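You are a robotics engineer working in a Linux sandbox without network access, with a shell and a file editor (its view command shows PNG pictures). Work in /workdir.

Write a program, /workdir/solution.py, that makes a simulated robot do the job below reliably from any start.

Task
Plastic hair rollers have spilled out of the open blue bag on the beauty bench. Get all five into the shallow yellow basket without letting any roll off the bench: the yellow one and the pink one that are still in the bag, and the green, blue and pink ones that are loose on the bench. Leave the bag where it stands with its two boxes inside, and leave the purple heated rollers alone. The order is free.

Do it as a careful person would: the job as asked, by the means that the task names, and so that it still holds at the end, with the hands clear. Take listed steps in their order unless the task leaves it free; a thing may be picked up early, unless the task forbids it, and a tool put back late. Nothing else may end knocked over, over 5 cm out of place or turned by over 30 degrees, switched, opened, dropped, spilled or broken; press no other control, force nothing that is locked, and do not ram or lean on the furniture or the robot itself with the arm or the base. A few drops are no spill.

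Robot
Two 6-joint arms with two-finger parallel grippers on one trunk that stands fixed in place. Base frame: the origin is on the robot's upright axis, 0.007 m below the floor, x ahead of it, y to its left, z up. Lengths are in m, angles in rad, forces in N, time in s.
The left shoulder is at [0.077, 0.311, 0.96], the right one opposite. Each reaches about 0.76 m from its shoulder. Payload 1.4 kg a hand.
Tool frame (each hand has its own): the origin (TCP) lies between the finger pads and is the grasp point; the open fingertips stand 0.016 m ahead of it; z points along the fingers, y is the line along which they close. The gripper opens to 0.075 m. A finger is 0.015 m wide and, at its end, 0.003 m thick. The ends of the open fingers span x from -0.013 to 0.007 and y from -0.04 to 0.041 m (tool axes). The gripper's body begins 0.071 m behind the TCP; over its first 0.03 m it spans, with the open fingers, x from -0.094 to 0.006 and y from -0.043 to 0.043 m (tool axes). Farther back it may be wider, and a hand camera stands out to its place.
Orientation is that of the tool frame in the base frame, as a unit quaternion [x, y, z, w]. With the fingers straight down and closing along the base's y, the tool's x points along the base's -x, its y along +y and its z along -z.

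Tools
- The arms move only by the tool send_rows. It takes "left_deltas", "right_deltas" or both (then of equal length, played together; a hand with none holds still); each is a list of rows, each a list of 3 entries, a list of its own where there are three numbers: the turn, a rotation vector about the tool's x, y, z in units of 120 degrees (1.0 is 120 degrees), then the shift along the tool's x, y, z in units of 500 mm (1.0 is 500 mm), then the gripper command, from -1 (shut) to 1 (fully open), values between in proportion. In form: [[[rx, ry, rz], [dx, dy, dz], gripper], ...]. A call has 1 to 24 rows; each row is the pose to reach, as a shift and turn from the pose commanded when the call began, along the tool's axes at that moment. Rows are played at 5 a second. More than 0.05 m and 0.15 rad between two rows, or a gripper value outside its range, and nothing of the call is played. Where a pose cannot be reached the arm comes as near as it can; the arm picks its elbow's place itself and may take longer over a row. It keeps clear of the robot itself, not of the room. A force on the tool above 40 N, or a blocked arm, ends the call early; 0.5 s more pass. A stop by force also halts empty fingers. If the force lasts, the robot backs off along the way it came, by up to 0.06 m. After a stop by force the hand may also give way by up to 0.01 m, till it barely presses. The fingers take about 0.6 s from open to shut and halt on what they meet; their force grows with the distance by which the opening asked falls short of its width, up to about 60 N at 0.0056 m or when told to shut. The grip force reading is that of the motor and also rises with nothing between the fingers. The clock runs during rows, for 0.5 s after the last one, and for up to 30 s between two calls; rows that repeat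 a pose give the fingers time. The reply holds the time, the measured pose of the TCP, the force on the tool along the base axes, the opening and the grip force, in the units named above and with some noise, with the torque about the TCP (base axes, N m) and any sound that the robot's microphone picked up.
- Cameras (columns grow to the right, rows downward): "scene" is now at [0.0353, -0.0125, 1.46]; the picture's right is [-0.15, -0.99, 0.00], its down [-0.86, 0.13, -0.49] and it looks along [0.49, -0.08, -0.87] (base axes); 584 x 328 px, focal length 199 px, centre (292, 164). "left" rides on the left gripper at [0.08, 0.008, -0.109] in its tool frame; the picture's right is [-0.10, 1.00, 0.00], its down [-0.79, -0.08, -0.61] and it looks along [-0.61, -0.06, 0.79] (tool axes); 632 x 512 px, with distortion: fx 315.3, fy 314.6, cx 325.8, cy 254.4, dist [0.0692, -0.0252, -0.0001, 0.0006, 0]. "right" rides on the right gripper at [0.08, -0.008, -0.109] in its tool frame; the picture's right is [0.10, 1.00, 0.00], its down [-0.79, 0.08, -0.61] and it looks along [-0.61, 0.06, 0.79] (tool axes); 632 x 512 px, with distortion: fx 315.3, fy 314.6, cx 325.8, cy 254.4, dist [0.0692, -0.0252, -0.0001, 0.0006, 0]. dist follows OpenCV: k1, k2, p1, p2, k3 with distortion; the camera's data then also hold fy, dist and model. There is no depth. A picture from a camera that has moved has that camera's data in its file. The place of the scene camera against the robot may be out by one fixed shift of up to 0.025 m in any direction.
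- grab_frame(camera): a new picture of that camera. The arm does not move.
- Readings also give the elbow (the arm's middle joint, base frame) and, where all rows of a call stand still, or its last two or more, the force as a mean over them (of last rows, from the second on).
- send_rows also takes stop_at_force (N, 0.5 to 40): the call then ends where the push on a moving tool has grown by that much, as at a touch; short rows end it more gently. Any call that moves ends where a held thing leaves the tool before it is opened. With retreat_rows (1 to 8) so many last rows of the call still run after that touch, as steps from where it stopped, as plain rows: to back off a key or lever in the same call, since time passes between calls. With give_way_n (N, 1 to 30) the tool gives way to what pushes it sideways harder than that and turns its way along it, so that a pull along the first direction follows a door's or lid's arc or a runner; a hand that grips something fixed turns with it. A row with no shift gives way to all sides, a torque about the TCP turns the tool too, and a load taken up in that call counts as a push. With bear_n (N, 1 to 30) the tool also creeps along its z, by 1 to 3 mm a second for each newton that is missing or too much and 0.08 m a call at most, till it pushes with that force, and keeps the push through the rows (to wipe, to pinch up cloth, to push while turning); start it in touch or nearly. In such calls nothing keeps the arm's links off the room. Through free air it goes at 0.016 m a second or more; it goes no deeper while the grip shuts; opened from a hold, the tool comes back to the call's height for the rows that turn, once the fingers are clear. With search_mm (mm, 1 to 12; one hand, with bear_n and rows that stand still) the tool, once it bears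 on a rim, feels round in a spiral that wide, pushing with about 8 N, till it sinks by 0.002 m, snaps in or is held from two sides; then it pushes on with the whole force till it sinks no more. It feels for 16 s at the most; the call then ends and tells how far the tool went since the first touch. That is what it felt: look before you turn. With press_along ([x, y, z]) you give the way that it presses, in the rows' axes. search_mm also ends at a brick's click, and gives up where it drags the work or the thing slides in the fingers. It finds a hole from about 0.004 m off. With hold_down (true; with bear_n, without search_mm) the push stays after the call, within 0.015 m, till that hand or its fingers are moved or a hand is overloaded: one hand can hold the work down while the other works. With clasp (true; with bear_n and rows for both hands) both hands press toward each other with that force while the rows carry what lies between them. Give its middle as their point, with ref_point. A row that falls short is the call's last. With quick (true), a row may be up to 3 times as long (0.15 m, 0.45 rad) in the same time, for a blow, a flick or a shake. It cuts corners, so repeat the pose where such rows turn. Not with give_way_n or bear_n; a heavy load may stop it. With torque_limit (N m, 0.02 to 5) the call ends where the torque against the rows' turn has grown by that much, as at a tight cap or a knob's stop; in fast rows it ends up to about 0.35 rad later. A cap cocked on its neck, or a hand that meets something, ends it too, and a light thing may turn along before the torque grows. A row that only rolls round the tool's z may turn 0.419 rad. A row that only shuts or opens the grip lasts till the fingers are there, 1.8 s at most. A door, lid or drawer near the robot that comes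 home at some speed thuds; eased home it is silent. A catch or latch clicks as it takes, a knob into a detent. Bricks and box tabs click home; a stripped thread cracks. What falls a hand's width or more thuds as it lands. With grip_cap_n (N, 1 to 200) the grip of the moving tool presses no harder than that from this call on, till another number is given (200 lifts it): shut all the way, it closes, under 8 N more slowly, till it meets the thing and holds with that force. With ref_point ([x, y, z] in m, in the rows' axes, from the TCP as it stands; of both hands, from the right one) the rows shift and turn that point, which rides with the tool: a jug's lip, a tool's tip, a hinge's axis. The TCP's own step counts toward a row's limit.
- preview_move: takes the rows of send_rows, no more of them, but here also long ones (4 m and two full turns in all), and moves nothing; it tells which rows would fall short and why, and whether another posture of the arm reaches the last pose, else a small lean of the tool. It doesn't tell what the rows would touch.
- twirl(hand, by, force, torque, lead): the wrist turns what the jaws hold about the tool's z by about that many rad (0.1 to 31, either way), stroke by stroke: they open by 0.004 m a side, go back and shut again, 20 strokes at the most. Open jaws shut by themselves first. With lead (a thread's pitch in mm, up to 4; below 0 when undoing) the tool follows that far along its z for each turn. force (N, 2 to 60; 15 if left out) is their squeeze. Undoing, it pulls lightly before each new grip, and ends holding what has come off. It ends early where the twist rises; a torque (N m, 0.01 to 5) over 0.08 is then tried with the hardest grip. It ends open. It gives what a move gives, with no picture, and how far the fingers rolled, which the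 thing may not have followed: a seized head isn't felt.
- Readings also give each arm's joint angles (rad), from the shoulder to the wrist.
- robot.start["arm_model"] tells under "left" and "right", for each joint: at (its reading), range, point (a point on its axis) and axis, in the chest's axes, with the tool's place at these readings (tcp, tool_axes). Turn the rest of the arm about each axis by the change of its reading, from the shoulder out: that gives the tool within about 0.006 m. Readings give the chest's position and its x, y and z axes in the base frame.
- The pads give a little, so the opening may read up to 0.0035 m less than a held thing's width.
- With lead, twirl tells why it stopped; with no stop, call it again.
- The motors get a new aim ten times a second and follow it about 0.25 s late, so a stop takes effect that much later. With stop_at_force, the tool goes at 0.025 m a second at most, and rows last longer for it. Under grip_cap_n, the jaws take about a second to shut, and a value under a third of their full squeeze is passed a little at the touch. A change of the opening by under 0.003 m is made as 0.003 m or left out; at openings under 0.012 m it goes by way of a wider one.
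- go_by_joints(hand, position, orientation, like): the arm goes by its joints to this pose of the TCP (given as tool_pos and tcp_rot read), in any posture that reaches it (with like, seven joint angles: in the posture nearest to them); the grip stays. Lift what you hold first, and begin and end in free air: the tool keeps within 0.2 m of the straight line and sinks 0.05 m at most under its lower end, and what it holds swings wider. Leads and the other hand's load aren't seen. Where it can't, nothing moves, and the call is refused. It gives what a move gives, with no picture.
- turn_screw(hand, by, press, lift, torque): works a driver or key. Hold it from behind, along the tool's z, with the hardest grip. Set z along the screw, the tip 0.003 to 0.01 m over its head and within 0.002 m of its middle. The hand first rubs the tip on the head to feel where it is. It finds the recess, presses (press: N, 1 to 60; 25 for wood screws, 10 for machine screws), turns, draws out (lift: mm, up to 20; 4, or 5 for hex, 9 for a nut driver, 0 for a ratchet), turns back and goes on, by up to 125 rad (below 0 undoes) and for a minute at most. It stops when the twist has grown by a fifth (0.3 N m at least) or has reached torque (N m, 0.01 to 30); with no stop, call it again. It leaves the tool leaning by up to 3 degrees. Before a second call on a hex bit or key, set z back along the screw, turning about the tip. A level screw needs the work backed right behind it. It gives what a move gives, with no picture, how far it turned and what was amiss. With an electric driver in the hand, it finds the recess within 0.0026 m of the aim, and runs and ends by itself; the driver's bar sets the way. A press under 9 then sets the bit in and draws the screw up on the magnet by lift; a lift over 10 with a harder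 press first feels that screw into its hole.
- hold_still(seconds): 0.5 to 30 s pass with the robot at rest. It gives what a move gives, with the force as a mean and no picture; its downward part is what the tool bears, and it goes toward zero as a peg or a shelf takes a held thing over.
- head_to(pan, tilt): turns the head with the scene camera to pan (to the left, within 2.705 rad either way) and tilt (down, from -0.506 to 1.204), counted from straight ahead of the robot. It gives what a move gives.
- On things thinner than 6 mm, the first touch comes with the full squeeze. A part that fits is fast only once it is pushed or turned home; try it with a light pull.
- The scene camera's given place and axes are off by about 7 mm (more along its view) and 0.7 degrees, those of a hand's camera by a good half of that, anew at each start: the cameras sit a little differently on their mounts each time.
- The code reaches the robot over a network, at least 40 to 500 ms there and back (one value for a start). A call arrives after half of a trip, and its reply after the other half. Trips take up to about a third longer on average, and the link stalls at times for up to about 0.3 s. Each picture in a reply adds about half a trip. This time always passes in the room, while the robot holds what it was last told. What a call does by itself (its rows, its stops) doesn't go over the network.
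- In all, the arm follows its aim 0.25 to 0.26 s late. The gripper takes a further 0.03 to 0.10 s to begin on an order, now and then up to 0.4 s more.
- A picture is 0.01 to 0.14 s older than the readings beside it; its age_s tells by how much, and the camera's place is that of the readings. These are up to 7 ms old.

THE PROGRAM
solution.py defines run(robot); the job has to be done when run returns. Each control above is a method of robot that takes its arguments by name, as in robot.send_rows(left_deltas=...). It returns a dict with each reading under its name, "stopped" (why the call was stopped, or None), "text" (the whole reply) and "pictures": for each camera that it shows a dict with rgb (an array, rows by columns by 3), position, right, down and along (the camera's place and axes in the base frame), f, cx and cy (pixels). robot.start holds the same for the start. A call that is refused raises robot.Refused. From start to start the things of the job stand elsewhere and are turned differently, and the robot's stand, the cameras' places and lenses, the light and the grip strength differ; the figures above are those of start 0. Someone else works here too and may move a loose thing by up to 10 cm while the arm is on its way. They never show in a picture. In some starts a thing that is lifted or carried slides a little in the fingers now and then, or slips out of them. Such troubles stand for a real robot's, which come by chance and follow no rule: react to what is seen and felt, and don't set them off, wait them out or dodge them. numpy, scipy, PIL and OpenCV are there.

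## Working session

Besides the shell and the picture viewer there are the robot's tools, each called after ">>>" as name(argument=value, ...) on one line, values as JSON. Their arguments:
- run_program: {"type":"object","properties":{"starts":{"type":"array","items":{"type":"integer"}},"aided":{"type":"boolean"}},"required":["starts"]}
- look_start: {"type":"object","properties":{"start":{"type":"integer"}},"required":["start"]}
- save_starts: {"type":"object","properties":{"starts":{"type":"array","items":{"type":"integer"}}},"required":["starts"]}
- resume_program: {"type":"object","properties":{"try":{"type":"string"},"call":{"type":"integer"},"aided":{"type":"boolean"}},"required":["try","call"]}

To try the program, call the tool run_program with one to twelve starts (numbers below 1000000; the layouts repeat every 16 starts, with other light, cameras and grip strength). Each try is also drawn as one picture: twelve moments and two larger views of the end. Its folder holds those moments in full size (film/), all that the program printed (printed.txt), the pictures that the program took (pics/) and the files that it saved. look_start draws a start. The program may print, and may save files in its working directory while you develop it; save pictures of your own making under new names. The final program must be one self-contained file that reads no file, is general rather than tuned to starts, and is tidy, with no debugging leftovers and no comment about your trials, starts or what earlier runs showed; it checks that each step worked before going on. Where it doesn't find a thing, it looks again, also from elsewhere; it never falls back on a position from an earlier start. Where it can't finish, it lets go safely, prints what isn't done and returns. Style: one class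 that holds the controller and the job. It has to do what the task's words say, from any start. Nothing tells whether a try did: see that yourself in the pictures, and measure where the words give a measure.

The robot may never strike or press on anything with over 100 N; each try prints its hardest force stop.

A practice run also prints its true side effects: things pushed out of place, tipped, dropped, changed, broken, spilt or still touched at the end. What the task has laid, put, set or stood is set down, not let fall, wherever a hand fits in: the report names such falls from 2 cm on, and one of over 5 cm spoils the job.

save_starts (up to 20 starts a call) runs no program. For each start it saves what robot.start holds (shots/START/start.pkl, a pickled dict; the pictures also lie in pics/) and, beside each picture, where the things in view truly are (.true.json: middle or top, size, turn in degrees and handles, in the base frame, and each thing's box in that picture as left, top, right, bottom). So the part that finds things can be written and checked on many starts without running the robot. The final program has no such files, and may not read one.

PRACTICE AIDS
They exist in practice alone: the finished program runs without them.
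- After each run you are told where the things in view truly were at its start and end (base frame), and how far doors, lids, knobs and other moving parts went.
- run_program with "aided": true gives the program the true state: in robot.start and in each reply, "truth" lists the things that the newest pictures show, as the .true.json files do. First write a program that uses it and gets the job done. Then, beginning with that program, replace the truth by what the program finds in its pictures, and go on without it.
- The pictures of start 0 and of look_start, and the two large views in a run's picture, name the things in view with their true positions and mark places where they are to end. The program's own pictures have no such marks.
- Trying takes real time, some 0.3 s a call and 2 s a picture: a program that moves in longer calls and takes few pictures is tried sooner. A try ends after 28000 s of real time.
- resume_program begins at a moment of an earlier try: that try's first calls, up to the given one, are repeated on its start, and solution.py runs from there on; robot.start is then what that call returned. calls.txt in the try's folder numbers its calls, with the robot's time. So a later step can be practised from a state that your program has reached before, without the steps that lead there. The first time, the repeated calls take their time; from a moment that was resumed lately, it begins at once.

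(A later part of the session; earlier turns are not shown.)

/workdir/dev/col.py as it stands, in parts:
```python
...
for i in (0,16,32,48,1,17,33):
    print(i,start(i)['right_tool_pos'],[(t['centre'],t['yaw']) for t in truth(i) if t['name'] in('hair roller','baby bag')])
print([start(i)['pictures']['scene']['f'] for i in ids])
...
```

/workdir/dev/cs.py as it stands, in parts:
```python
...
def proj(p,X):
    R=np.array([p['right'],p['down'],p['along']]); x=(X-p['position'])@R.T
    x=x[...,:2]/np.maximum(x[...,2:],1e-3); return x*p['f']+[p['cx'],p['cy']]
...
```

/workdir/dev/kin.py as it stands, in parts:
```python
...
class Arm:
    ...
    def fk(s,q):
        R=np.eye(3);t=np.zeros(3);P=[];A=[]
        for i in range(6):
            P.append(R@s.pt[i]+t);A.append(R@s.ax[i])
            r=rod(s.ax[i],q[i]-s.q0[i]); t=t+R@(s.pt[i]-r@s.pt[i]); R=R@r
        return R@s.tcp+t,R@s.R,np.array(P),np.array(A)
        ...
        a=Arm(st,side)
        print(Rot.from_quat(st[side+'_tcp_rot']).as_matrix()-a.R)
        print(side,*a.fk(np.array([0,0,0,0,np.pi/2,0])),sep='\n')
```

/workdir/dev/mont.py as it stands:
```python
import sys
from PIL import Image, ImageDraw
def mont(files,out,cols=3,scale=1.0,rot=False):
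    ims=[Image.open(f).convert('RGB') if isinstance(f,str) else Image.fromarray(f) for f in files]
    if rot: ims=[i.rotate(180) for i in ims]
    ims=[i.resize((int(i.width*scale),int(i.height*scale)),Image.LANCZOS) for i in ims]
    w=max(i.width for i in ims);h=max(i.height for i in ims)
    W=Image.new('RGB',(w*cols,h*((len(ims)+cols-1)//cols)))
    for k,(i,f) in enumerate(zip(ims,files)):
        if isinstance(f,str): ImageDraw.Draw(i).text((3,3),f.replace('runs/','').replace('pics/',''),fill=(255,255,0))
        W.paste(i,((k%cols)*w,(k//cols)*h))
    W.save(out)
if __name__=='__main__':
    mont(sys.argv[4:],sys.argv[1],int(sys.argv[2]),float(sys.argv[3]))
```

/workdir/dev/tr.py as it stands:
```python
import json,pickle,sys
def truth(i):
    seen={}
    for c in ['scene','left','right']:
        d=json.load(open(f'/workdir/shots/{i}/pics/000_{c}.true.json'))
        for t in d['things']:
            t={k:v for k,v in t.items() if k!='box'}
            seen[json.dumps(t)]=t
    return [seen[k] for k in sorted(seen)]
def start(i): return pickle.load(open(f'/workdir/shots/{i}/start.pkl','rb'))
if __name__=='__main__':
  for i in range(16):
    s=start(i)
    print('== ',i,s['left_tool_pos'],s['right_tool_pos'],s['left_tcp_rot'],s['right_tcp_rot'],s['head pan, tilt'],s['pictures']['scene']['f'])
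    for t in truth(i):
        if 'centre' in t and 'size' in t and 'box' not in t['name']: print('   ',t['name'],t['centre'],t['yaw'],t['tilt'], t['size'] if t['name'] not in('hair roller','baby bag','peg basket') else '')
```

View /workdir/dev/a.png

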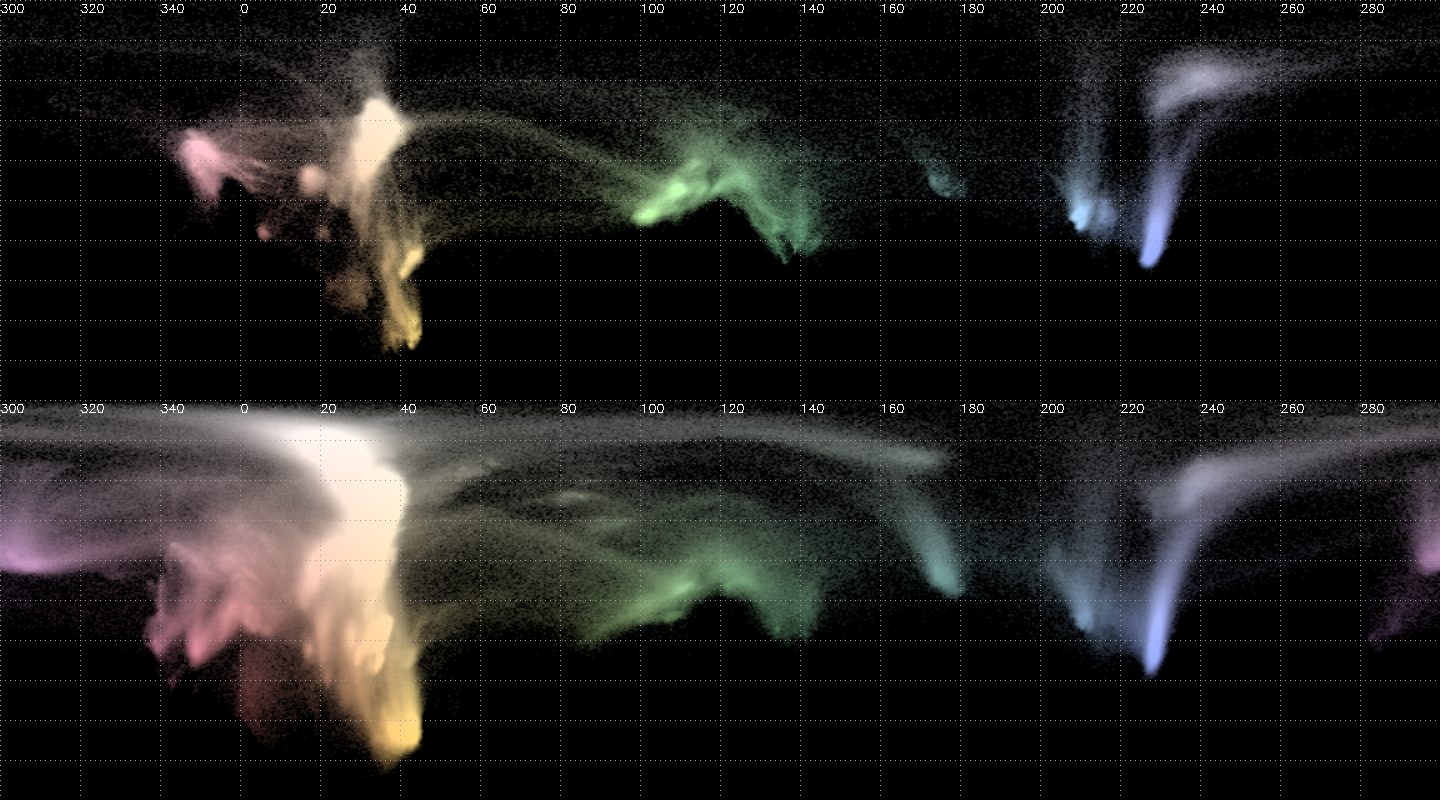

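```bash
cd /workdir && cat > dev/vis.py <<'E'
import numpy as np, cv2
from types import SimpleNamespace as Record
from scipy.spatial.transform import Rotation
COLOURS={'pink':(335,370,.24,.6),'green':(75,140,.28,1),'blue':(192,220,.25,1),'yellow':(36,56,.52,.82),'basket':(32,50,.7,1),'bag':(220,245,.36,1)}
def turn(v): return Rotation.from_rotvec(v).as_matrix()
def ring(hx,hy,r,z,n=32):
    a=(np.arange(n)+.5)*2*np.pi/n
    return np.c_[np.sign(np.cos(a))*(hx-r)+r*np.cos(a),np.sign(np.sin(a))*(hy-r)+r*np.sin(a),np.full(n,z)]
ROLLER=np.r_[ring(.016,.016,.016,-.03),ring(.016,.016,.016,.03)]
def project(v,X):
    x=(X-v.eye)@v.axes.T; x=x[...,:2]/np.maximum(x[...,2:],0.01)
    r=np.minimum((x*x).sum(-1,keepdims=True),2.5)
    return x*(1+v.k[0]*r+v.k[1]*r*r)*v.f+v.c
def sample(im,uv,border=0):
    uv=uv.astype(np.float32); return cv2.remap(im,uv[...,0],uv[...,1],cv2.INTER_LINEAR,borderValue=border)
def view(p):
    v=Record(eye=np.array(p['position']),axes=np.array([p['right'],p['down'],p['along']]),k=p.get('dist',[0,0]),f=np.array([p['f'],p.get('fy',p['f'])]),c=np.array([p['cx'],p['cy']]))
    hand='dist' in p
    im=cv2.GaussianBlur(p['rgb'].astype(np.float32)/255,(0,0),0.9 if hand else 0.5)
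    g=np.stack(np.meshgrid(np.arange(0.42,0.8,0.01),np.arange(-0.7,0.7,0.01),[0.78]),-1)[:,:,0]
    px=sample(im,project(v,g)).reshape(-1,3)+1e-3; r=px/px[:,1:2]
    k=(r[:,0]>0.95)&(r[:,0]<1.45)&(r[:,2]>0.55)&(r[:,2]<1.02)&(px[:,1]>.3)
    im=(im*np.array([1.17,1,0.78])/np.median(r[k],0)*0.5/np.median(px[k,1])).astype(np.float32)
    v.rgb=im; v.raw=p['rgb']; h,s,b=cv2.split(cv2.cvtColor(im,cv2.COLOR_RGB2HSV))
    v.mask={n:(((h-a)%360<e-a)&(s>s0)&(s<=s1)&(b>0.08)).astype(np.float32) for n,(a,e,s0,s1) in COLOURS.items()}
    v.hidden=((s<0.3)&(b<0.36)).astype(np.float32)*hand; v.hidden[:190]=0
    return v
def outline(v,X,n):
    uv=project(v,X); h=cv2.convexHull(uv.astype(np.float32),returnPoints=False)[:,0]; h=np.r_[h,h[0]]
    L=np.r_[0,np.cumsum(np.linalg.norm(np.diff(uv[h],axis=0),axis=1))]; s=(np.arange(n)+.5)/n*L[-1]
    P=np.stack([np.interp(s,L,X[h,i]) for i in range(3)],-1); Q=np.stack([np.interp(s+L[-1]*1e-3,L,X[h,i]) for i in range(3)],-1)
    t=project(v,Q)-project(v,P); t/=np.linalg.norm(t,axis=1)[:,None]+1e-12
    return P,np.c_[t[:,1],-t[:,0]]
def edges(v,uv,N,col,reach):
    s=np.arange(-reach-4,reach+4.01,0.5); line=uv[:,None]+N[:,None]*s[:,None]
    m=sample(v.mask[col],line); k=np.r_[np.ones(6),0,-np.ones(6)][None]/6
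    step=cv2.filter2D(m,-1,k,borderType=cv2.BORDER_REPLICATE)
    i=np.argmax((step-0.3*np.abs(s)/reach)[:,8:-8],1)+8; n=np.arange(len(uv))
    j=i[:,None]+np.arange(-6,7); c=sample(v.rgb,line)[n[:,None],j]
    g=(np.diff(c,axis=1)*(c[:,-1]-c[:,0])[:,None]).sum(-1).clip(1e-9)**2
    off=s[i]+(g*(np.arange(12)-5.5)*0.5).sum(1)/g.sum(1)
    hid=sample(v.hidden,line,1)
    seen=hid[:,len(s)//2-4:len(s)//2+7].max(1)<.5
    good=(step[n,i]>0.55)&(hid[n[:,None],j+2].max(1)<.5)&seen
    return off,good,seen
def fit(v,shape,c,R,col,sig,reaches,n=80):
    c0,R0=np.array(c,float),R; x=np.zeros(6); sig=np.array(sig)
    for reach in reaches:
        c,R=c0+x[:3],turn(x[3:])@R0
        P,N=outline(v,shape@R.T+c,n); uv=project(v,P)
        off,good,seen=edges(v,uv,N,col,reach)
        D=[np.broadcast_to(e,P.shape) for e in np.eye(3)]+[np.cross(e,P-c) for e in np.eye(3)]
        J=np.stack([((project(v,P+1e-5*d)-uv)*N).sum(1)/1e-5 for d in D],1); d=np.zeros(6); sc=max(reach/4,0.7)
        for _ in range(4):
            w=good/(1+((off-J@d)/sc)**2)**2/(2*sc)**2
            d=np.linalg.solve(J.T@(J*w[:,None])+np.diag(sig**-2.),J.T@(w*off)-x/sig**2)
        x+=d
    inl=good&(np.abs(off-J@d)<1.5)
    return Record(c=c0+x[:3],R=turn(x[3:])@R0,q=inl.sum()/max(seen.sum(),n/4),seen=seen.mean(),uv=uv+N*off[:,None],inl=inl,good=good,res=(off-J@d))
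def search(v,C,A,col):
    """C centres (n,3), A axes (n,3)"""
    d=C-v.eye; d/=np.linalg.norm(d,axis=1)[:,None]; u=np.cross(A,d); sn=np.linalg.norm(u,axis=1)[:,None]+1e-9; u=u/sn; w=np.cross(d,u)
    cs=np.sqrt(np.clip(1-sn**2,0,1)); a=(np.arange(8)+.5)*np.pi/4
    ex=np.r_[np.cos(a),1,1,1,-1,-1,-1]; ey=np.r_[np.sin(a),np.zeros(6)]; al=np.r_[np.sign(np.sin(a)),-.6,0,.6,-.6,0,.6]
    def pts(grow):
        return C[:,None]+A[:,None]*(.03*al)[:,None]+u[:,None]*((.016+grow)*ex)[:,None]+w[:,None]*((.016*cs+grow)*ey)[...,None]
    ins=project(v,np.concatenate([pts(-.005),pts(-.012)],1)); out=project(v,pts(.007))
    hid=sample(v.hidden,ins,1)
    return sample(v.mask[col],ins).sum(1)/np.maximum((1-hid).sum(1),18)-sample(v.mask[col],out).mean(1)
E
cat > dev/t1.py <<'E'
import sys,pickle,glob; sys.path.insert(0,'dev')
from vis import *
from mont import mont
np.set_printoptions(precision=1,suppress=True,linewidth=200)
ims=[]
for d in sorted(glob.glob('runs/004_*')):
    st,log=pickle.load(open(d+'/log.pkl','rb')); print(d); line=''
    for tag,cam,o,s in log[2:]:
        if tag[0]!='roller': continue
        v=view(o['pictures'][cam]); t=np.array(tag[1])
        g=np.arange(-.03,.031,.003); C=t+np.stack(np.meshgrid(g,g,[-.015,0,.015]),-1).reshape(-1,3); A=np.tile([0,0,1.],(len(C),1))
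        sc={c:search(v,C,A,c) for c in('pink','green','blue','yellow')}; col=max(sc,key=lambda c:sc[c].max())
        f=fit(v,ROLLER,C[sc[col].argmax()],np.eye(3),col,[.03]*3+[.1,.1,1e-4],(10,8,5,3,3))
        line+=f'{col:6s} s{sc[col].max():.2f} q{f.q:.2f} {str((f.c-t)*1000):22s} {str(np.degrees(f.R[:2,2])):14s}|'
        if tag[2]<0.1: print(line); line=''
        im=cv2.resize(v.raw,None,fx=2,fy=2)
        for p,i,gd in zip(f.uv,f.inl,f.good):
            if gd: cv2.circle(im,tuple((p*2+.5).astype(int)),1,(255,255,255) if i else (255,0,0),-1)
        if tag[2]<0.1: ims.append(cv2.getRectSubPix(im,(180,290),tuple(np.clip(project(v,f.c)*2,0,1000))))
mont(ims,'dev/a.png',10,0.8)
E
python3 dev/t1.py
```

```text
runs/004_start0
blue   s1.00 q0.99 [ -0.7 -10.2 -18.9]    [0.7 2.6]     |blue   s1.00 q1.00 [  4.8  -6.3 -14.6]    [-0.4  2.7]   |
green  s1.00 q0.99 [ -4.1  -6.7 -17.5]    [1.3 2.6]     |green  s1.00 q0.99 [ -0.5  -5.1 -15. ]    [1.3 2.6]     |
pink   s0.93 q0.86 [  6.6  -8.5 -23.2]    [2.6 1.5]     |pink   s0.86 q0.86 [  7.7  -4.1 -16.1]    [1.4 2.6]     |
yellow s1.00 q0.97 [-9.3 -2.7 -5.5]       [-1.5  1.8]   |yellow s1.00 q0.95 [-5.5 -2.2 -7. ]       [-3.5  2.1]   |
pink   s1.00 q1.00 [-6.2 -7.4 -3.7]       [-0.9  0.9]   |pink   s1.00 q0.94 [-3.4 -6.1 -5. ]       [-3.2  0.2]   |
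runs/004_start11
blue   s1.00 q0.97 [ 3.  -1.1 -9.9]       [-3.1  0.9]   |blue   s1.00 q0.97 [ 1.5 -2.7 -7.3]       [-3.   1.1]   |
pink   s1.00 q0.96 [  3.2  -4.5 -11.8]    [-2.2  1.5]   |pink   s1.00 q0.90 [ 1.5 -4.7 -8.9]       [-2.   0.9]   |
green  s1.00 q0.96 [-0.4 -4.9 -7.4]       [-3.2  2.1]   |green  s1.00 q0.97 [-0.5 -4.1 -6.9]       [-2.7  2.3]   |
yellow s0.97 q0.95 [13.7  0.2  9.5]       [-5.6 -1.7]   |yellow s1.00 q0.97 [10.9 -0.3  7.2]       [-7.7 -1.8]   |
pink   s1.00 q1.00 [12.6 15.1 10.4]       [-3.6 -3.6]   |pink   s1.00 q1.00 [ 7.8 11.9 11. ]       [-4.6 -4. ]   |
runs/004_start13
pink   s1.00 q0.94 [12.  10.3  9.9]       [-2.9 -1.4]   |pink   s1.00 q0.84 [12.3  9.3 13.3]       [-3.  -1.8]   |
blue   s1.00 q0.96 [12.9  3.9  9.5]       [-3.2 -1.6]   |blue   s1.03 q1.00 [9.  3.3 9.2]          [-4.1 -1.9]   |
green  s1.00 q0.96 [12.3  1.4  5.4]       [-5.  -0.4]   |green  s1.00 q1.00 [9.1 1.6 5.2]          [-4.7 -0.4]   |
yellow s0.98 q0.95 [-9.   1.1 -4.7]       [-3.6 -0.2]   |yellow s1.00 q0.96 [-7.5  3.2 -1.6]       [-1.8 -0.1]   |
pink   s1.00 q0.94 [-7.4 -2.7 -5.5]       [-3.5 -1.6]   |pink   s1.00 q0.95 [-6.3 -1.2 -3.4]       [-3.9 -2.3]   |
runs/004_start16
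blue   s1.00 q0.96 [-3.2 -8.5 -8.1]       [-1.6  2.4]   |blue   s1.00 q0.95 [-2.2 -5.7 -5.4]       [-1.8  2.4]   |
green  s1.00 q0.93 [-9.5 -2.7 -7. ]       [-1.  3.]     |green  s1.00 q0.96 [-7.   0.2 -5.2]       [-1.5  3. ]   |
pink   s1.00 q0.94 [ -5.5  -2.4 -10.7]    [-0.9  3.2]   |pink   s1.00 q0.89 [-3.8  2.  -6.7]       [-0.6  2.8]   |
yellow s0.99 q0.96 [-2.  -1.9 -9.3]       [-0.8  0.7]   |yellow s1.00 q0.94 [ 0.  -2.5 -7.7]       [-1.1  0.9]   |
pink   s1.00 q1.00 [ 4.4 -7.5 -9.3]       [0.1 1.2]     |pink   s1.00 q0.96 [ 6.9 -8.3 -7.6]       [-0.4  0.9]   |
runs/004_start3
blue   s1.00 q0.95 [-4.7 -2.4 -9.8]       [-0.4 -0.5]   |blue   s1.00 q0.95 [-2.4 -2.8 -7.2]       [-0.4 -0.4]   |
pink   s1.00 q0.94 [ -3.2  -1.1 -13. ]    [ 0.2 -0.4]   |pink   s1.00 q0.95 [-2.  -1.9 -8.5]       [-0.8 -0.1]   |
green  s1.00 q0.96 [-6.9  1.7 -9. ]       [-0.3  0.1]   |green  s1.00 q0.96 [-4.   0.9 -6. ]       [-0.7  0.2]   |
yellow s0.96 q0.95 [ 5.5 -0.4 -1.8]       [-3.8 -0.3]   |yellow s1.00 q0.97 [ 4.4 -1.2 -2.5]       [-5.3 -0.2]   |
pink   s1.00 q0.99 [ 3.3  7.3 -1.8]       [-2.8 -1.8]   |pink   s1.00 q0.97 [ 2.8  4.1 -2.3]       [-3.8 -2.2]   |
runs/004_start33
blue   s1.00 q0.97 [ -3.8  -6.8 -11.5]    [-0.7  1. ]   |blue   s1.00 q1.00 [-2.9 -3.2 -8.5]       [-0.6  1.1]   |
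green  s1.00 q0.96 [ -6.3  -7.5 -10.5]    [-0.8  1.8]   |green  s1.00 q1.00 [-4.4 -4.5 -8.1]       [-1.   1.6]   |
pink   s1.00 q0.94 [ -5.4  -5.3 -13.7]    [-0.1  1.8]   |pink   s1.00 q0.95 [-4.3 -2.  -8.6]       [1.4 1.8]     |
yellow s0.95 q0.97 [23.4  8.6  6.7]       [-7.6  0.2]   |yellow s0.96 q0.97 [18.4  9.   4. ]       [-8.8 -0.2]   |
pink   s1.00 q1.00 [17.5 27.4 10.1]       [-6.3 -2.8]   |pink   s1.00 q1.00 [10.7 25.1  8. ]       [-6.3 -3.1]   |
runs/004_start46
blue   s1.00 q0.94 [ -3.6   5.3 -10.4]    [-0.9 -1.5]   |blue   s1.00 q0.95 [-3.5  3.5 -6.2]       [-1.3 -1.2]   |
pink   s1.00 q0.93 [-2.6  2.9 -8.7]       [ 1.3 -1. ]   |pink   s1.00 q0.96 [-2.2  2.1 -5.5]       [ 0.6 -1.1]   |
green  s1.00 q0.97 [-1.7  5.4 -9.3]       [-1.  -0.7]   |green  s1.00 q0.96 [-1.5  5.5 -5.6]       [-1.9 -0.7]   |
yellow s0.95 q0.97 [0.2 6.8 4.1]          [-4.7 -0.5]   |yellow s0.96 q0.97 [-1.4  5.3  3.6]       [-5.4 -0.6]   |
pink   s1.00 q0.93 [-3.9 12.6  3.9]       [-3.5 -3. ]   |pink   s1.00 q0.93 [-4.7 11.   1.4]       [-5.4 -3.9]   |
runs/004_start8
green  s1.00 q0.94 [13.7 -3.9 -1.2]       [-5.7 -0.1]   |green  s1.00 q0.99 [10.4 -3.8 -1.1]       [-5.   0.3]   |
blue   s1.00 q0.93 [19.2 -8.4 -0.4]       [-3. -1.]     |blue   s1.00 q0.90 [11.7 -7.1  2.5]       [-4.3 -0.1]   |
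pink   s1.00 q0.93 [ 16.4 -10.7  -3.1]    [-1.9  0. ]   |pink   s1.00 q0.95 [12.4 -5.9 -1.7]       [-1.9 -0.3]   |
yellow s0.97 q0.95 [ 4.8 -5.5 -8.9]       [-2.3  1.8]   |yellow s1.00 q0.91 [ 6.8 -2.3 -8.3]       [-2.   1.6]   |
pink   s1.00 q0.99 [ 9.5 -1.9 -9.6]       [-5.1 -0.4]   |pink   s1.00 q1.00 [ 9.9  0.5 -9.3]       [-4.8 -0.3]   |
```

View /workdir/dev/a.png

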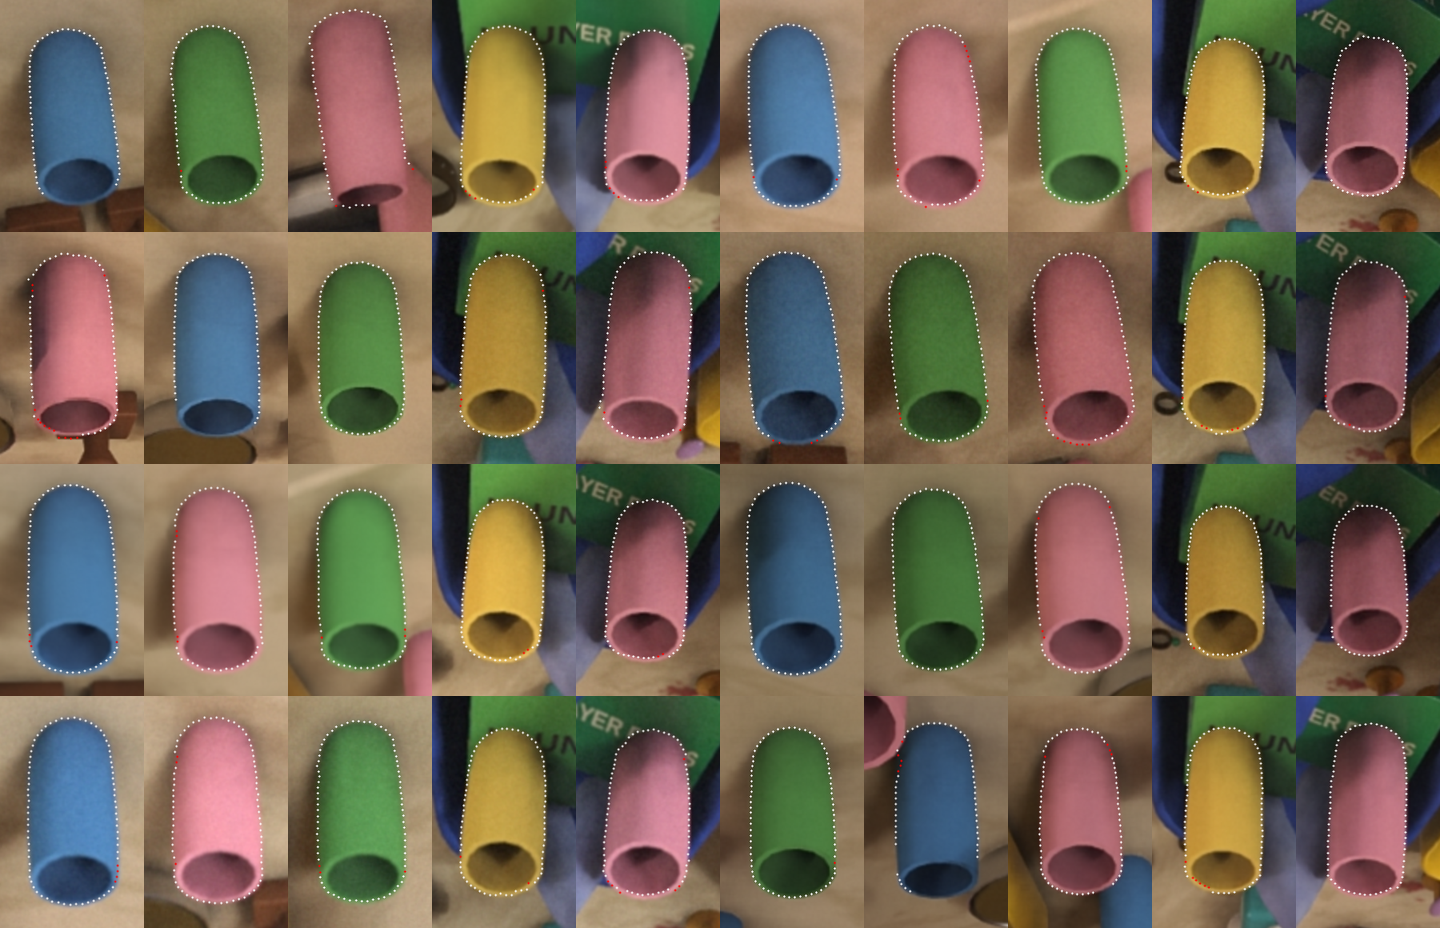

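```bash
cd /workdir && python3 - <<'E'
s=open('dev/vis.py').read()
s=s.replace("""    g=(np.diff(c,axis=1)*(c[:,-1]-c[:,0])[:,None]).sum(-1).clip(1e-9)**2
""","""    own=c[:,0]/(np.linalg.norm(c[:,0],axis=1)[:,None]+1e-6); ch=c[:,-1]-c[:,0]; ch=ch-0.92*own*(ch*own).sum(1)[:,None]
    g=(np.diff(c,axis=1)*ch[:,None]).sum(-1).clip(1e-9)**2
""")
open('dev/vis.py','w').write(s)
E
cat > dev/t2.py <<'E'
import sys,pickle,glob; sys.path.insert(0,'dev')
from vis import *
from mont import mont
np.set_printoptions(precision=1,suppress=True,linewidth=200)
def shapes(p):
    r,h,ch=p[:3]
    ro=np.r_[ring(r,r,r,-h+ch),ring(r,r,r,h-ch),ring(r-ch,r-ch,r-ch,-h),ring(r-ch,r-ch,r-ch,h)]
    ba=np.r_[ring(*p[3:6],0.05),ring(*p[6:9],0.001)]
    bg=np.r_[ring(*p[9:12],p[15]),ring(*p[12:15],0.003)]+[0,p[16],0]
    return dict(roller=ro,basket=ba,bag=bg)
par=np.array([.016,.03,.001,.11,.075,.025,.1,.065,.02,.135,.075,.04,.125,.065,.035,.075,0])
views=[]
for d in sorted(glob.glob('runs/004_*')):
    st,log=pickle.load(open(d+'/log.pkl','rb'))
    T=st['truth']+sum([l[2]['truth'] for l in log],[]); cols={}; vs=[]
    for tag,cam,o,s in log[2:]:
        v=view(o['pictures'][cam]); v.name=d[9:]+cam; v.tag=tag; t=np.array(tag[1])
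        if tag[0]=='roller':
            g=np.arange(-.03,.031,.003); C=t+np.stack(np.meshgrid(g,g,[-.015,0,.015]),-1).reshape(-1,3); A=np.tile([0,0,1.],(len(C),1))
            sc={c:search(v,C,A,c) for c in('pink','green','blue','yellow')}; col=max(sc,key=lambda c:sc[c].max()); cols[tag[1]]=col
            f=fit(v,ROLLER,C[sc[col].argmax()],np.eye(3),col,[.03]*3+[.1,.1,1e-4],(10,8,5,3,3))
            a=(f.c-v.eye)/np.linalg.norm(f.c-v.eye); b=(t-v.eye)/np.linalg.norm(t-v.eye); E=turn(np.cross(a,b))
        v.axes0=v.axes; v.eye0=v.eye; v.axes=v.axes@E.T; v.state=s; v.cam=cam
        v.mask={k:m.astype(np.uint8) for k,m in v.mask.items()}; v.rgb=v.rgb.astype(np.float16); vs.append(v)
    bz=min(k[2] for k in cols)-.03
    objs=[('roller',c,np.array(t),np.eye(3)) for t,c in cols.items()]
    for nm,k in(('peg basket','basket'),('baby bag','bag')):
        t=[t for t in T if t['name']==nm][0]; c=np.array(t.get('centre',t.get('top'))); c[2]=bz; objs.append((k,k,c,turn([0,0,np.radians(t['yaw'])])))
    for v in vs: v.objs=objs
    views+=vs
import copy
for it,reach in enumerate((22,16,12,8,6,5,4,4,3,3)):
    S=shapes(par); dS=[shapes(par+1e-5*e) for e in np.eye(len(par))]; Hs=np.eye(len(par))/0.003**2; bs=np.zeros(len(par)); ims=[]; rs={k:[] for k in S}
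    for v0 in views:
        v=copy.copy(v0); v.mask={k:m.astype(np.float32) for k,m in v.mask.items()}; v.rgb=v.rgb.astype(np.float32)
        Js=[];os_=[];ws=[]; im=v.raw.copy()
        for k,col,c,R in v.objs:
            X=S[k]@R.T+c; xc=(X-v.eye)@v.axes.T
            if (xc[:,2]<0.03).any() or (np.abs(xc[:,:2]/xc[:,2:]).max()>2.5): continue
            n=60 if k=='roller' else 120
            P,N=outline(v,X,n); uv=project(v,P); off,good,seen=edges(v,uv,N,col,reach)
            D=[np.broadcast_to(e,P.shape) for e in np.eye(3)]+[np.cross(e,P-v.eye) for e in np.eye(3)]
            near=np.linalg.norm(P[:,None]-X,axis=2).argmin(1); D+=[((s[k]-S[k])@R.T)[near]/1e-5 for s in dS]
            Js.append(np.stack([((project(v,P+1e-5*d)-uv)*N).sum(1)/1e-5 for d in D],1)); os_.append(off); ws.append(good*(0.3 if k=='bag' else 1)); rs[k]+=list(off[good])
            for p,g in zip(uv,good): cv2.circle(im,tuple((p+.5).astype(int)),1,(255,255,255) if g else (255,0,0),-1)
        J=np.vstack(Js);o=np.concatenate(os_);w=np.concatenate(ws)/(1+(o/(reach/3))**2)**2/9
        H=J.T@(J*w[:,None]); b=J.T@(w*o); H[:6,:6]+=np.diag([.01**-2]*3+[.1**-2]*3); b[:3]+=(v.eye-v.eye0)*.01**-2
        d=np.linalg.solve(H[:6,:6],b[:6]); v0.eye=v.eye-d[:3]; v0.axes=v.axes@turn(d[3:6])
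        Hs+=H[6:,6:]-H[6:,:6]@np.linalg.solve(H[:6,:6],H[:6,6:]); bs+=b[6:]-H[6:,:6]@d; ims.append(im[:300])
    if it>0 and it<8: par=par+np.linalg.solve(Hs,bs)
    print(par*1000,{k:round(float(np.median(np.abs(r))),2) for k,r in rs.items()})
mont(ims[4::7][:12],'dev/a.png',3,0.9)
for v in views:
    e=Rotation.from_matrix(v.axes.T@v.axes0); tp=np.array(v.state[v.cam+'_tool_pos']); Rt=Rotation.from_quat(v.state[v.cam+'_tcp_rot'])
    v.tcperr=v.eye+e.apply(tp-v.eye0)-tp; v.rot=np.degrees(Rt.inv().apply(e.as_rotvec()))
    del v.mask,v.rgb,v.hidden
for nm in ('start0left','start0right','start33right','start13left','start8right'):
    print(nm); [print('  ',v.tag[0],v.tag[2],v.tcperr*1000,v.rot) for v in views if v.name==nm]
pickle.dump(views,open('dev/views.pkl','wb'))
E
python3 dev/t2.py
```

```text
[ 16.  30.   1. 110.  75.  25. 100.  65.  20. 135.  75.  40. 125.  65.  35.  75.   0.] {'roller': 2.15, 'basket': 4.44, 'bag': 4.2}
[ 15.7  30.2   1.5 110.   75.3  23.2 102.8  67.8  20.8 135.3  75.2  40.5 128.   70.5  35.6  72.6   0.5] {'roller': 0.93, 'basket': 1.77, 'bag': 2.83}
[ 15.6  30.5   1.9 110.   75.3  21.8 104.5  69.2  19.  135.4  75.3  40.8 130.4  72.2  36.6  72.2   0.5] {'roller': 0.71, 'basket': 1.03, 'bag': 1.71}
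[ 15.6  30.6   2.  109.9  75.1  20.8 105.3  70.   17.7 135.3  75.2  40.6 131.9  72.6  37.7  72.2   0.4] {'roller': 0.46, 'basket': 0.72, 'bag': 0.84}
[ 15.7  30.5   1.9 109.7  74.9  20.3 105.8  70.5  17.  135.3  75.1  40.5 132.6  72.9  38.5  72.2   0.2] {'roller': 0.4, 'basket': 0.51, 'bag': 0.58}
[ 15.7  30.5   1.9 109.6  74.8  20.1 106.1  70.8  16.7 135.3  75.   40.4 132.9  73.1  38.9  72.3   0.1] {'roller': 0.38, 'basket': 0.43, 'bag': 0.46}
[ 15.7  30.5   1.9 109.6  74.7  19.9 106.3  71.   16.8 135.3  74.9  40.3 133.   73.2  39.1  72.3   0.1] {'roller': 0.36, 'basket': 0.38, 'bag': 0.42}
[ 15.7  30.4   1.9 109.5  74.6  19.8 106.4  71.1  16.9 135.3  74.9  40.2 133.1  73.3  39.3  72.4  -0. ] {'roller': 0.34, 'basket': 0.35, 'bag': 0.4}
[ 15.7  30.4   1.9 109.5  74.6  19.8 106.4  71.1  16.9 135.3  74.9  40.2 133.1  73.3  39.3  72.4  -0. ] {'roller': 0.33, 'basket': 0.33, 'bag': 0.37}
[ 15.7  30.4   1.9 109.5  74.6  19.8 106.4  71.1  16.9 135.3  74.9  40.2 133.1  73.3  39.3  72.4  -0. ] {'roller': 0.33, 'basket': 0.32, 'bag': 0.37}
start0left
   roller 0.13 [-5.4  2.7 10.8] [-1.8 -3.3  2.1]
   roller 0.06 [-4.6  3.2  8.5] [-1.6 -2.8  2. ]
   roller 0.13 [-2.9  1.9  9.8] [-2.  -3.1  2.1]
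   roller 0.06 [-2.9  1.6  9.5] [-2.  -3.2  2. ]
   roller 0.13 [-3.1  0.9  8.5] [-1.2 -2.8  1.7]
   roller 0.06 [-6.9  0.1  9.9] [-1.1 -2.8  2.8]
   basket 0.2 [-3.6  1.2  9.9] [-2.1 -3.2  2.1]
   basket 0.1 [-3.3  0.6 10.3] [-2.  -3.   2.2]
start0right
   roller 0.13 [ 2.7 -0.4  2.3] [-0.7 -2.6  3. ]
   roller 0.08 [3.6 0.3 3.1] [-0.5 -2.   3.1]
   roller 0.13 [0.3 4.  1.5] [-0.  -2.5  3.5]
   roller 0.08 [1.1 4.3 1.5] [-0.1 -2.4  3.5]
   basket 0.2 [-3.  9.  2.] [ 0.3 -2.5  3.3]
   basket 0.1 [-2.5  8.4  3.1] [ 0.3 -2.3  3.3]
start33right
   roller 0.13 [-4.8 -8.  -6.8] [-0.8  5.4  1.4]
   roller 0.08 [-4.3 -8.6 -6.6] [-1.   5.4  1.5]
   roller 0.13 [ -1.  -19.9  -7. ] [-0.8  5.8  1.2]
   roller 0.08 [ -0.3 -20.1  -6. ] [-0.8  5.8  1.1]
   basket 0.2 [ -0.4 -21.6 -11.1] [0.3 6.3 0.9]
   basket 0.1 [  1.3 -23.7 -10.6] [-0.   6.1  0.8]
start13left
   roller 0.13 [ -0.7  -5.6 -10.9] [ 1.1  2.6 -2.3]
   roller 0.06 [ -2.5  -7.3 -12.2] [ 0.9  4.5 -1.9]
   roller 0.13 [ -0.3  -1.8 -10.3] [ 0.6  2.9 -2.6]
   roller 0.06 [-1.4 -1.9 -9.1] [ 0.6  3.1 -2.6]
   roller 0.13 [-3.7 -1.7 -7.3] [ 0.1  2.2 -3.2]
   roller 0.06 [-3.8 -1.9 -7. ] [-0.1  1.9 -3.1]
   basket 0.2 [-4.4  0.6 -8.6] [-0.3  2.3 -3. ]
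   basket 0.1 [-4.7  0.3 -8.1] [-0.3  2.3 -2.8]
start8right
   roller 0.13 [-8.2 -0.7  6.6] [-2.2 -1.4 -0.2]
   roller 0.08 [-6.9 -1.7  6.6] [-2.1 -0.9 -0.3]
   roller 0.13 [-8.1 -4.6  5.1] [-2.3 -1.1 -0.2]
   roller 0.08 [-7.6 -4.6  4.9] [-2.3 -1.  -0.2]
   basket 0.2 [-9.8 -5.8  3.9] [-1.9 -1.1 -0.4]
   basket 0.1 [-6.6 -8.2  3.5] [-2.2 -0.7 -0.5]
```

View /workdir/dev/a.png

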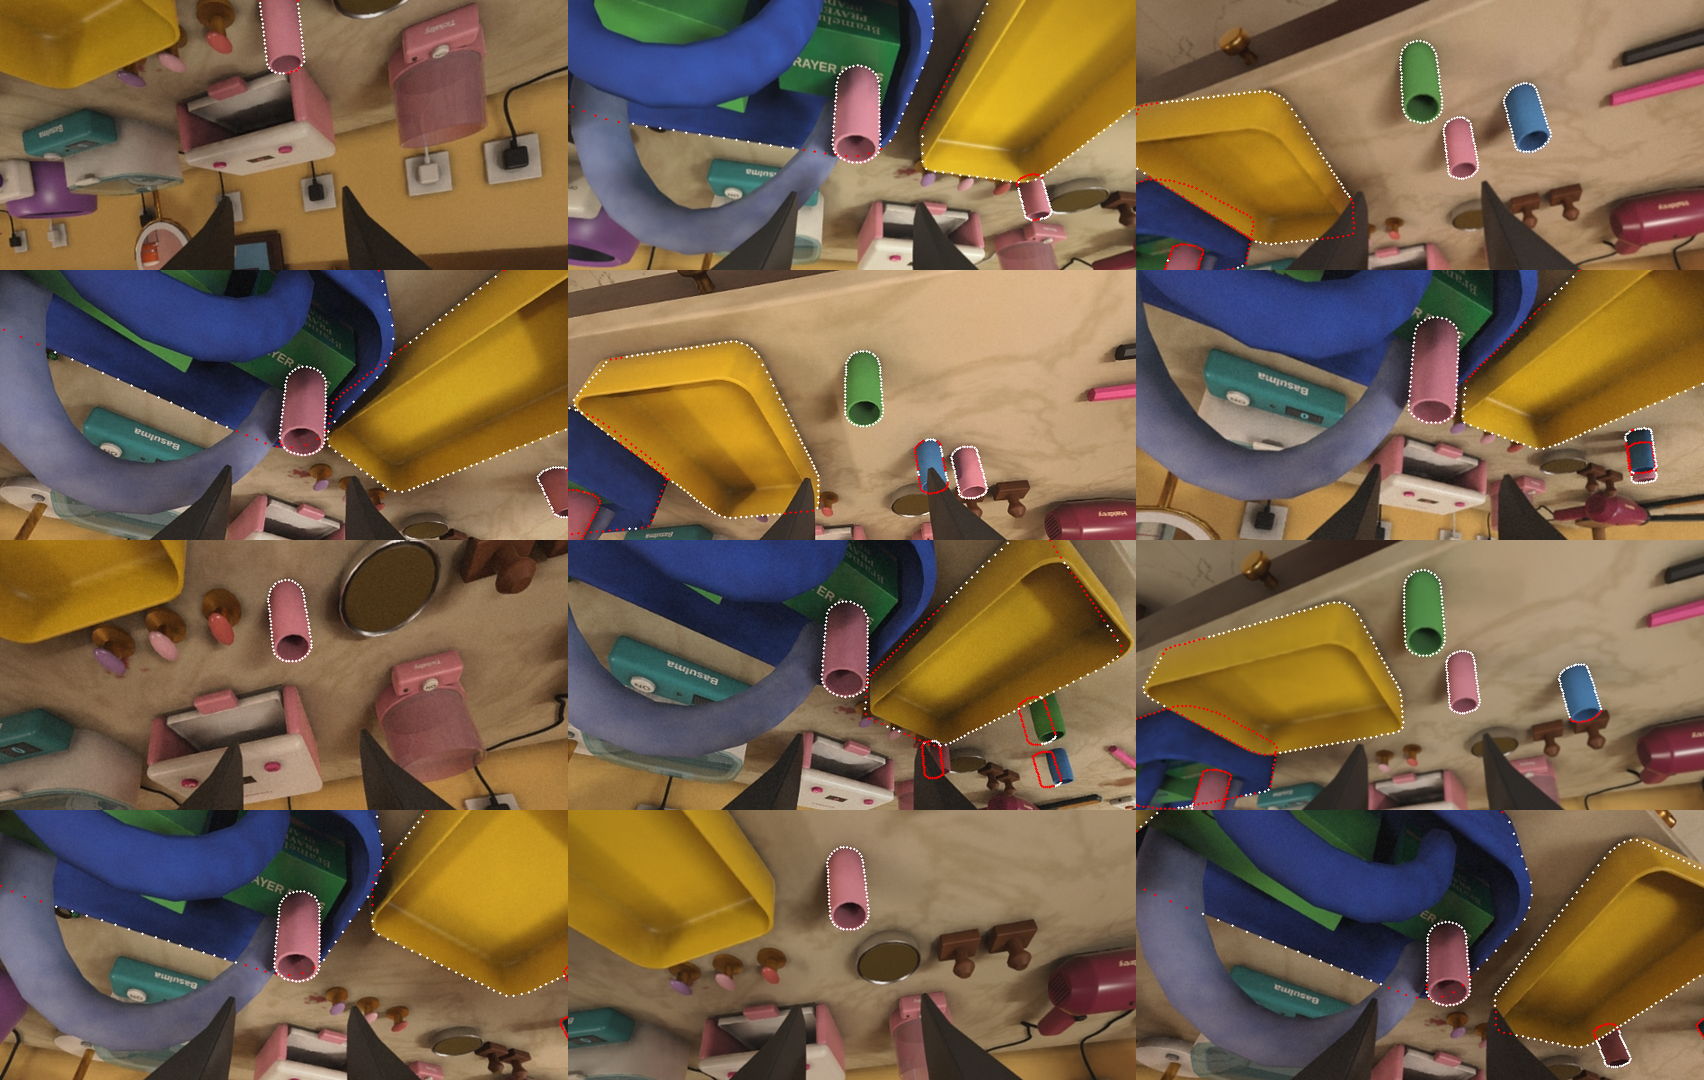

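```bash
cd /workdir && cat > dev/t3.py <<'E'
import sys,pickle,glob,os; sys.path.insert(0,'dev')
from vis import *
from kin import Arm,start
from mont import mont
np.set_printoptions(precision=1,suppress=True,linewidth=200)
views=pickle.load(open('dev/views.pkl','rb'))
st=start(0); Q=[]
for nm in sorted({v.name for v in views}):
    vs=[v for v in views if v.name==nm]; a=Arm(st,vs[0].cam); A=[];b=[]
    for v in vs:
        q=np.array(v.state[v.cam+'_joint angles'])[[0,1,3,4,5,6]]; t,R,P,X=a.fk(q)
        A.append(np.r_[np.c_[np.cross(X,t-P).T,R],np.c_[0.15*X.T,np.zeros((3,3))]]); b.append(np.r_[v.tcperr,0.15*R@np.radians(v.rot)])
    A=np.vstack(A);b=np.concatenate(b); x=np.linalg.solve(A.T@A/.001**2+np.diag([.04**-2]*6+[.003**-2]*3),A.T@b/.001**2)
    print(nm,np.degrees(x[:6]),x[6:]*1000,'res',np.abs((A@x-b).reshape(-1,6)).mean(0)*1000); Q.append(np.degrees(x[:6]))
print(np.sqrt(np.mean(np.square(Q),0)))
# handles by carving
g=np.stack(np.meshgrid(np.arange(-.15,.15,.003),np.arange(-.09,.09,.003),np.arange(.06,.225,.003),indexing='ij'),-1); cnt=np.zeros(g.shape[:3]); no=cnt.copy(); lav=cnt.copy(); blue=cnt.copy()
for v in views:
    if not(v.cam=='right' or v.tag[0]=='basket'): continue
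    _,_,c,R=v.objs[-1]; uv=project(v,g.reshape(len(g),-1,3)@R.T+c)
    h,s,b=cv2.split(cv2.cvtColor(cv2.GaussianBlur(v.raw,(0,0),1).astype(np.float32)/255,cv2.COLOR_RGB2HSV))
    hb=((h>215)&(h<290)&(s>.08)); vis=~((s<.3)&(b<.36))&~((h>335)|(h<8))&~((h>37)&(h<50)&(s>.55)); vis[330:]=0
    f=lambda m: sample(m.astype(np.float32),uv).reshape(cnt.shape)
    cnt+=f(vis); lav+=f(vis&hb); blue+=f(vis&hb&(s>.4))
occ=((lav/(cnt+1e-6)>.92)&(cnt>10))
print('far', [(round(z*1000), (g[...,:2][occ&(np.abs(g[...,2]-z)<.002)&(g[...,1]<0)]*1000).min(0,initial=999).round().tolist(),(g[...,:2][occ&(np.abs(g[...,2]-z)<.002)&(g[...,1]<0)]*1000).max(0,initial=-999).round().tolist()) for z in np.arange(.09,.21,.015)])
ims=[]
for m in (occ[:,:33].any(1),occ[:,38:].any(1),occ[25:75].any(0),occ[:,:,17:].any(2)):
    im=cv2.resize(np.repeat(m.T[::-1,:,None],3,2).astype(np.uint8)*200,None,fx=6,fy=6,interpolation=0); im[::-20,::4]=(0,255,0); im[::4,::20]=(0,255,0); ims.append(im)
mont(ims,'dev/a.png',2)
# finger tips
for side in('left','right'):
  T=[]
  for i in sorted(int(d) for d in os.listdir('shots')):
    p=start(i)['pictures'][side]; im=cv2.GaussianBlur(p['rgb'].astype(np.float32)/255,(0,0),1); h,s,b=cv2.split(cv2.cvtColor(im,cv2.COLOR_RGB2HSV))
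    m=cv2.morphologyEx(((s<.27)&(b<.38)).astype(np.uint8),cv2.MORPH_OPEN,np.ones((3,3))); m[:195]=0; m[300:]=0; t=[]
    for u0,u1 in((180,290),(370,480)):
        n,l,stt,_=cv2.connectedComponentsWithStats(m[:,u0:u1]); k=1+stt[1:,4].argmax(); y,x=np.nonzero(l==k); t+=[x[y<y.min()+6].mean()+u0,y.min()]
    T.append(t)
  print(side,np.median(T,0),np.mean(T,0),np.std(T,0))
  p=start(0)['pictures'][side]; s=start(0); R=Rotation.from_quat(s[side+'_tcp_rot']).as_matrix(); ax=np.array([p['right'],p['down'],p['along']])@R; e=R.T@(p['position']-s[side+'_tool_pos'])
  for uv in np.median(T,0).reshape(2,2):
      d=np.r_[cv2.undistortPoints(uv[None,None],np.array([[p['f'],0,p['cx']],[0,p['fy'],p['cy']],[0,0,1]]),p['dist'])[0,0],1]@ax; print('  tip',(e+d*(0.016-e[2])/d[2])*1000,e*1000)
E
python3 dev/t3.py
```

```text
start0left [ 0.8 -0.6 -0.2 -2.1  2.1 -1.5] [11.4  0.5 -6.7] res [1.  1.3 0.7 0.4 0.6 0.6]
start0right [ 0.6 -0.5  0.1 -1.9  0.2  3.8] [ 6.1 -3.4  1.3] res [1.2 2.7 0.5 0.6 0.6 0.8]
start11left [ 0.5  0.4 -1.3  0.5 -0.2 -4.9] [ 3.1  2.6 -0.3] res [1.3 1.1 1.  1.  0.8 0.5]
start11right [-1.9  2.6 -2.4  3.8 -0.3 -4.2] [-1.4 12.3  0.6] res [1.  3.2 0.5 0.4 0.4 0.2]
start13left [ 0.5  1.  -1.1  2.8 -0.   3.1] [-2.8  4.6  4.5] res [1.1 1.6 0.9 0.5 1.6 1.4]
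start13right [-0.2  0.5 -1.1 -1.2 -1.5 -2.1] [ 4.5 -4.   1.3] res [0.5 1.1 0.8 0.4 0.3 0.5]
start16left [ 0.1  0.1  0.  -2.5  1.8 -2.5] [ 5.4 -9.3 -3. ] res [1.  2.4 0.6 0.3 0.6 2.1]
start16right [ 1.8 -0.4  0.2 -2.   0.6  4.6] [ 8.5 -9.  -3.5] res [1.2 2.1 0.8 0.4 1.2 1.6]
start33left [ 1.  -0.5  0.6 -2.5  1.9  0.5] [ 2.6  1.4 -3.5] res [0.4 1.5 0.5 0.6 0.3 1.2]
start33right [-2.8  3.2 -4.   6.5 -1.9 -1.3] [-2.5  5.4 -2.8] res [2.6 2.9 1.5 1.1 0.5 0.4]
start3left [-0.3 -0.4  1.1 -3.2 -0.4 -0.1] [ 3.9 -0.4 -5. ] res [0.6 1.5 0.6 0.5 0.7 0.7]
start3right [-0.2  0.6 -1.2  1.7  1.4  2.4] [-1.2  3.7  0.9] res [0.7 1.7 0.4 0.8 0.3 0.3]
start46left [-0.3  0.2  0.1 -1.9 -0.8  1.1] [ 3.2 -1.2 -3.4] res [0.6 1.4 0.5 0.8 0.4 0.5]
start46right [-1.2  1.3 -1.3  1.4  1.8  0.1] [-4.3  7.7  1.9] res [1.  1.9 0.4 0.9 0.6 0.4]
start8left [-0.7  1.2 -1.8  3.3  1.3  4.4] [-3.5 -4.5 -0.7] res [0.6 1.  0.8 0.5 0.3 0.2]
start8right [-0.9 -1.   1.3 -1.3 -2.7 -1.1] [ 6.5 -0.3 -7.1] res [1.  0.5 0.7 0.4 0.5 0.2]
[1.1 1.2 1.5 2.8 1.4 2.8]
far [(90, [-129.0, -51.0], [126.0, -3.0]), (105, [-123.0, -45.0], [87.0, -3.0]), (120, [-78.0, -45.0], [81.0, -3.0]), (135, [-75.0, -75.0], [75.0, -12.0]), (150, [-66.0, -75.0], [66.0, -12.0]), (165, [-54.0, -66.0], [54.0, -12.0]), (180, [-39.0, -54.0], [42.0, -3.0]), (195, [-15.0, -36.0], [21.0, -3.0])]Traceback (most recent call last):
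  File "/workdir/dev/t3.py", line 38, in <module>
    n,l,stt,_=cv2.connectedComponentsWithStats(m[:,u0:u1]); k=1+stt[1:,4].argmax(); y,x=np.nonzero(l==k); t+=[x[y<y.min()+6].mean()+u0,y.min()]
                                                                ~~~~~~~~~~~~~~~~^^
ValueError: attempt to get argmax of an empty sequence
```

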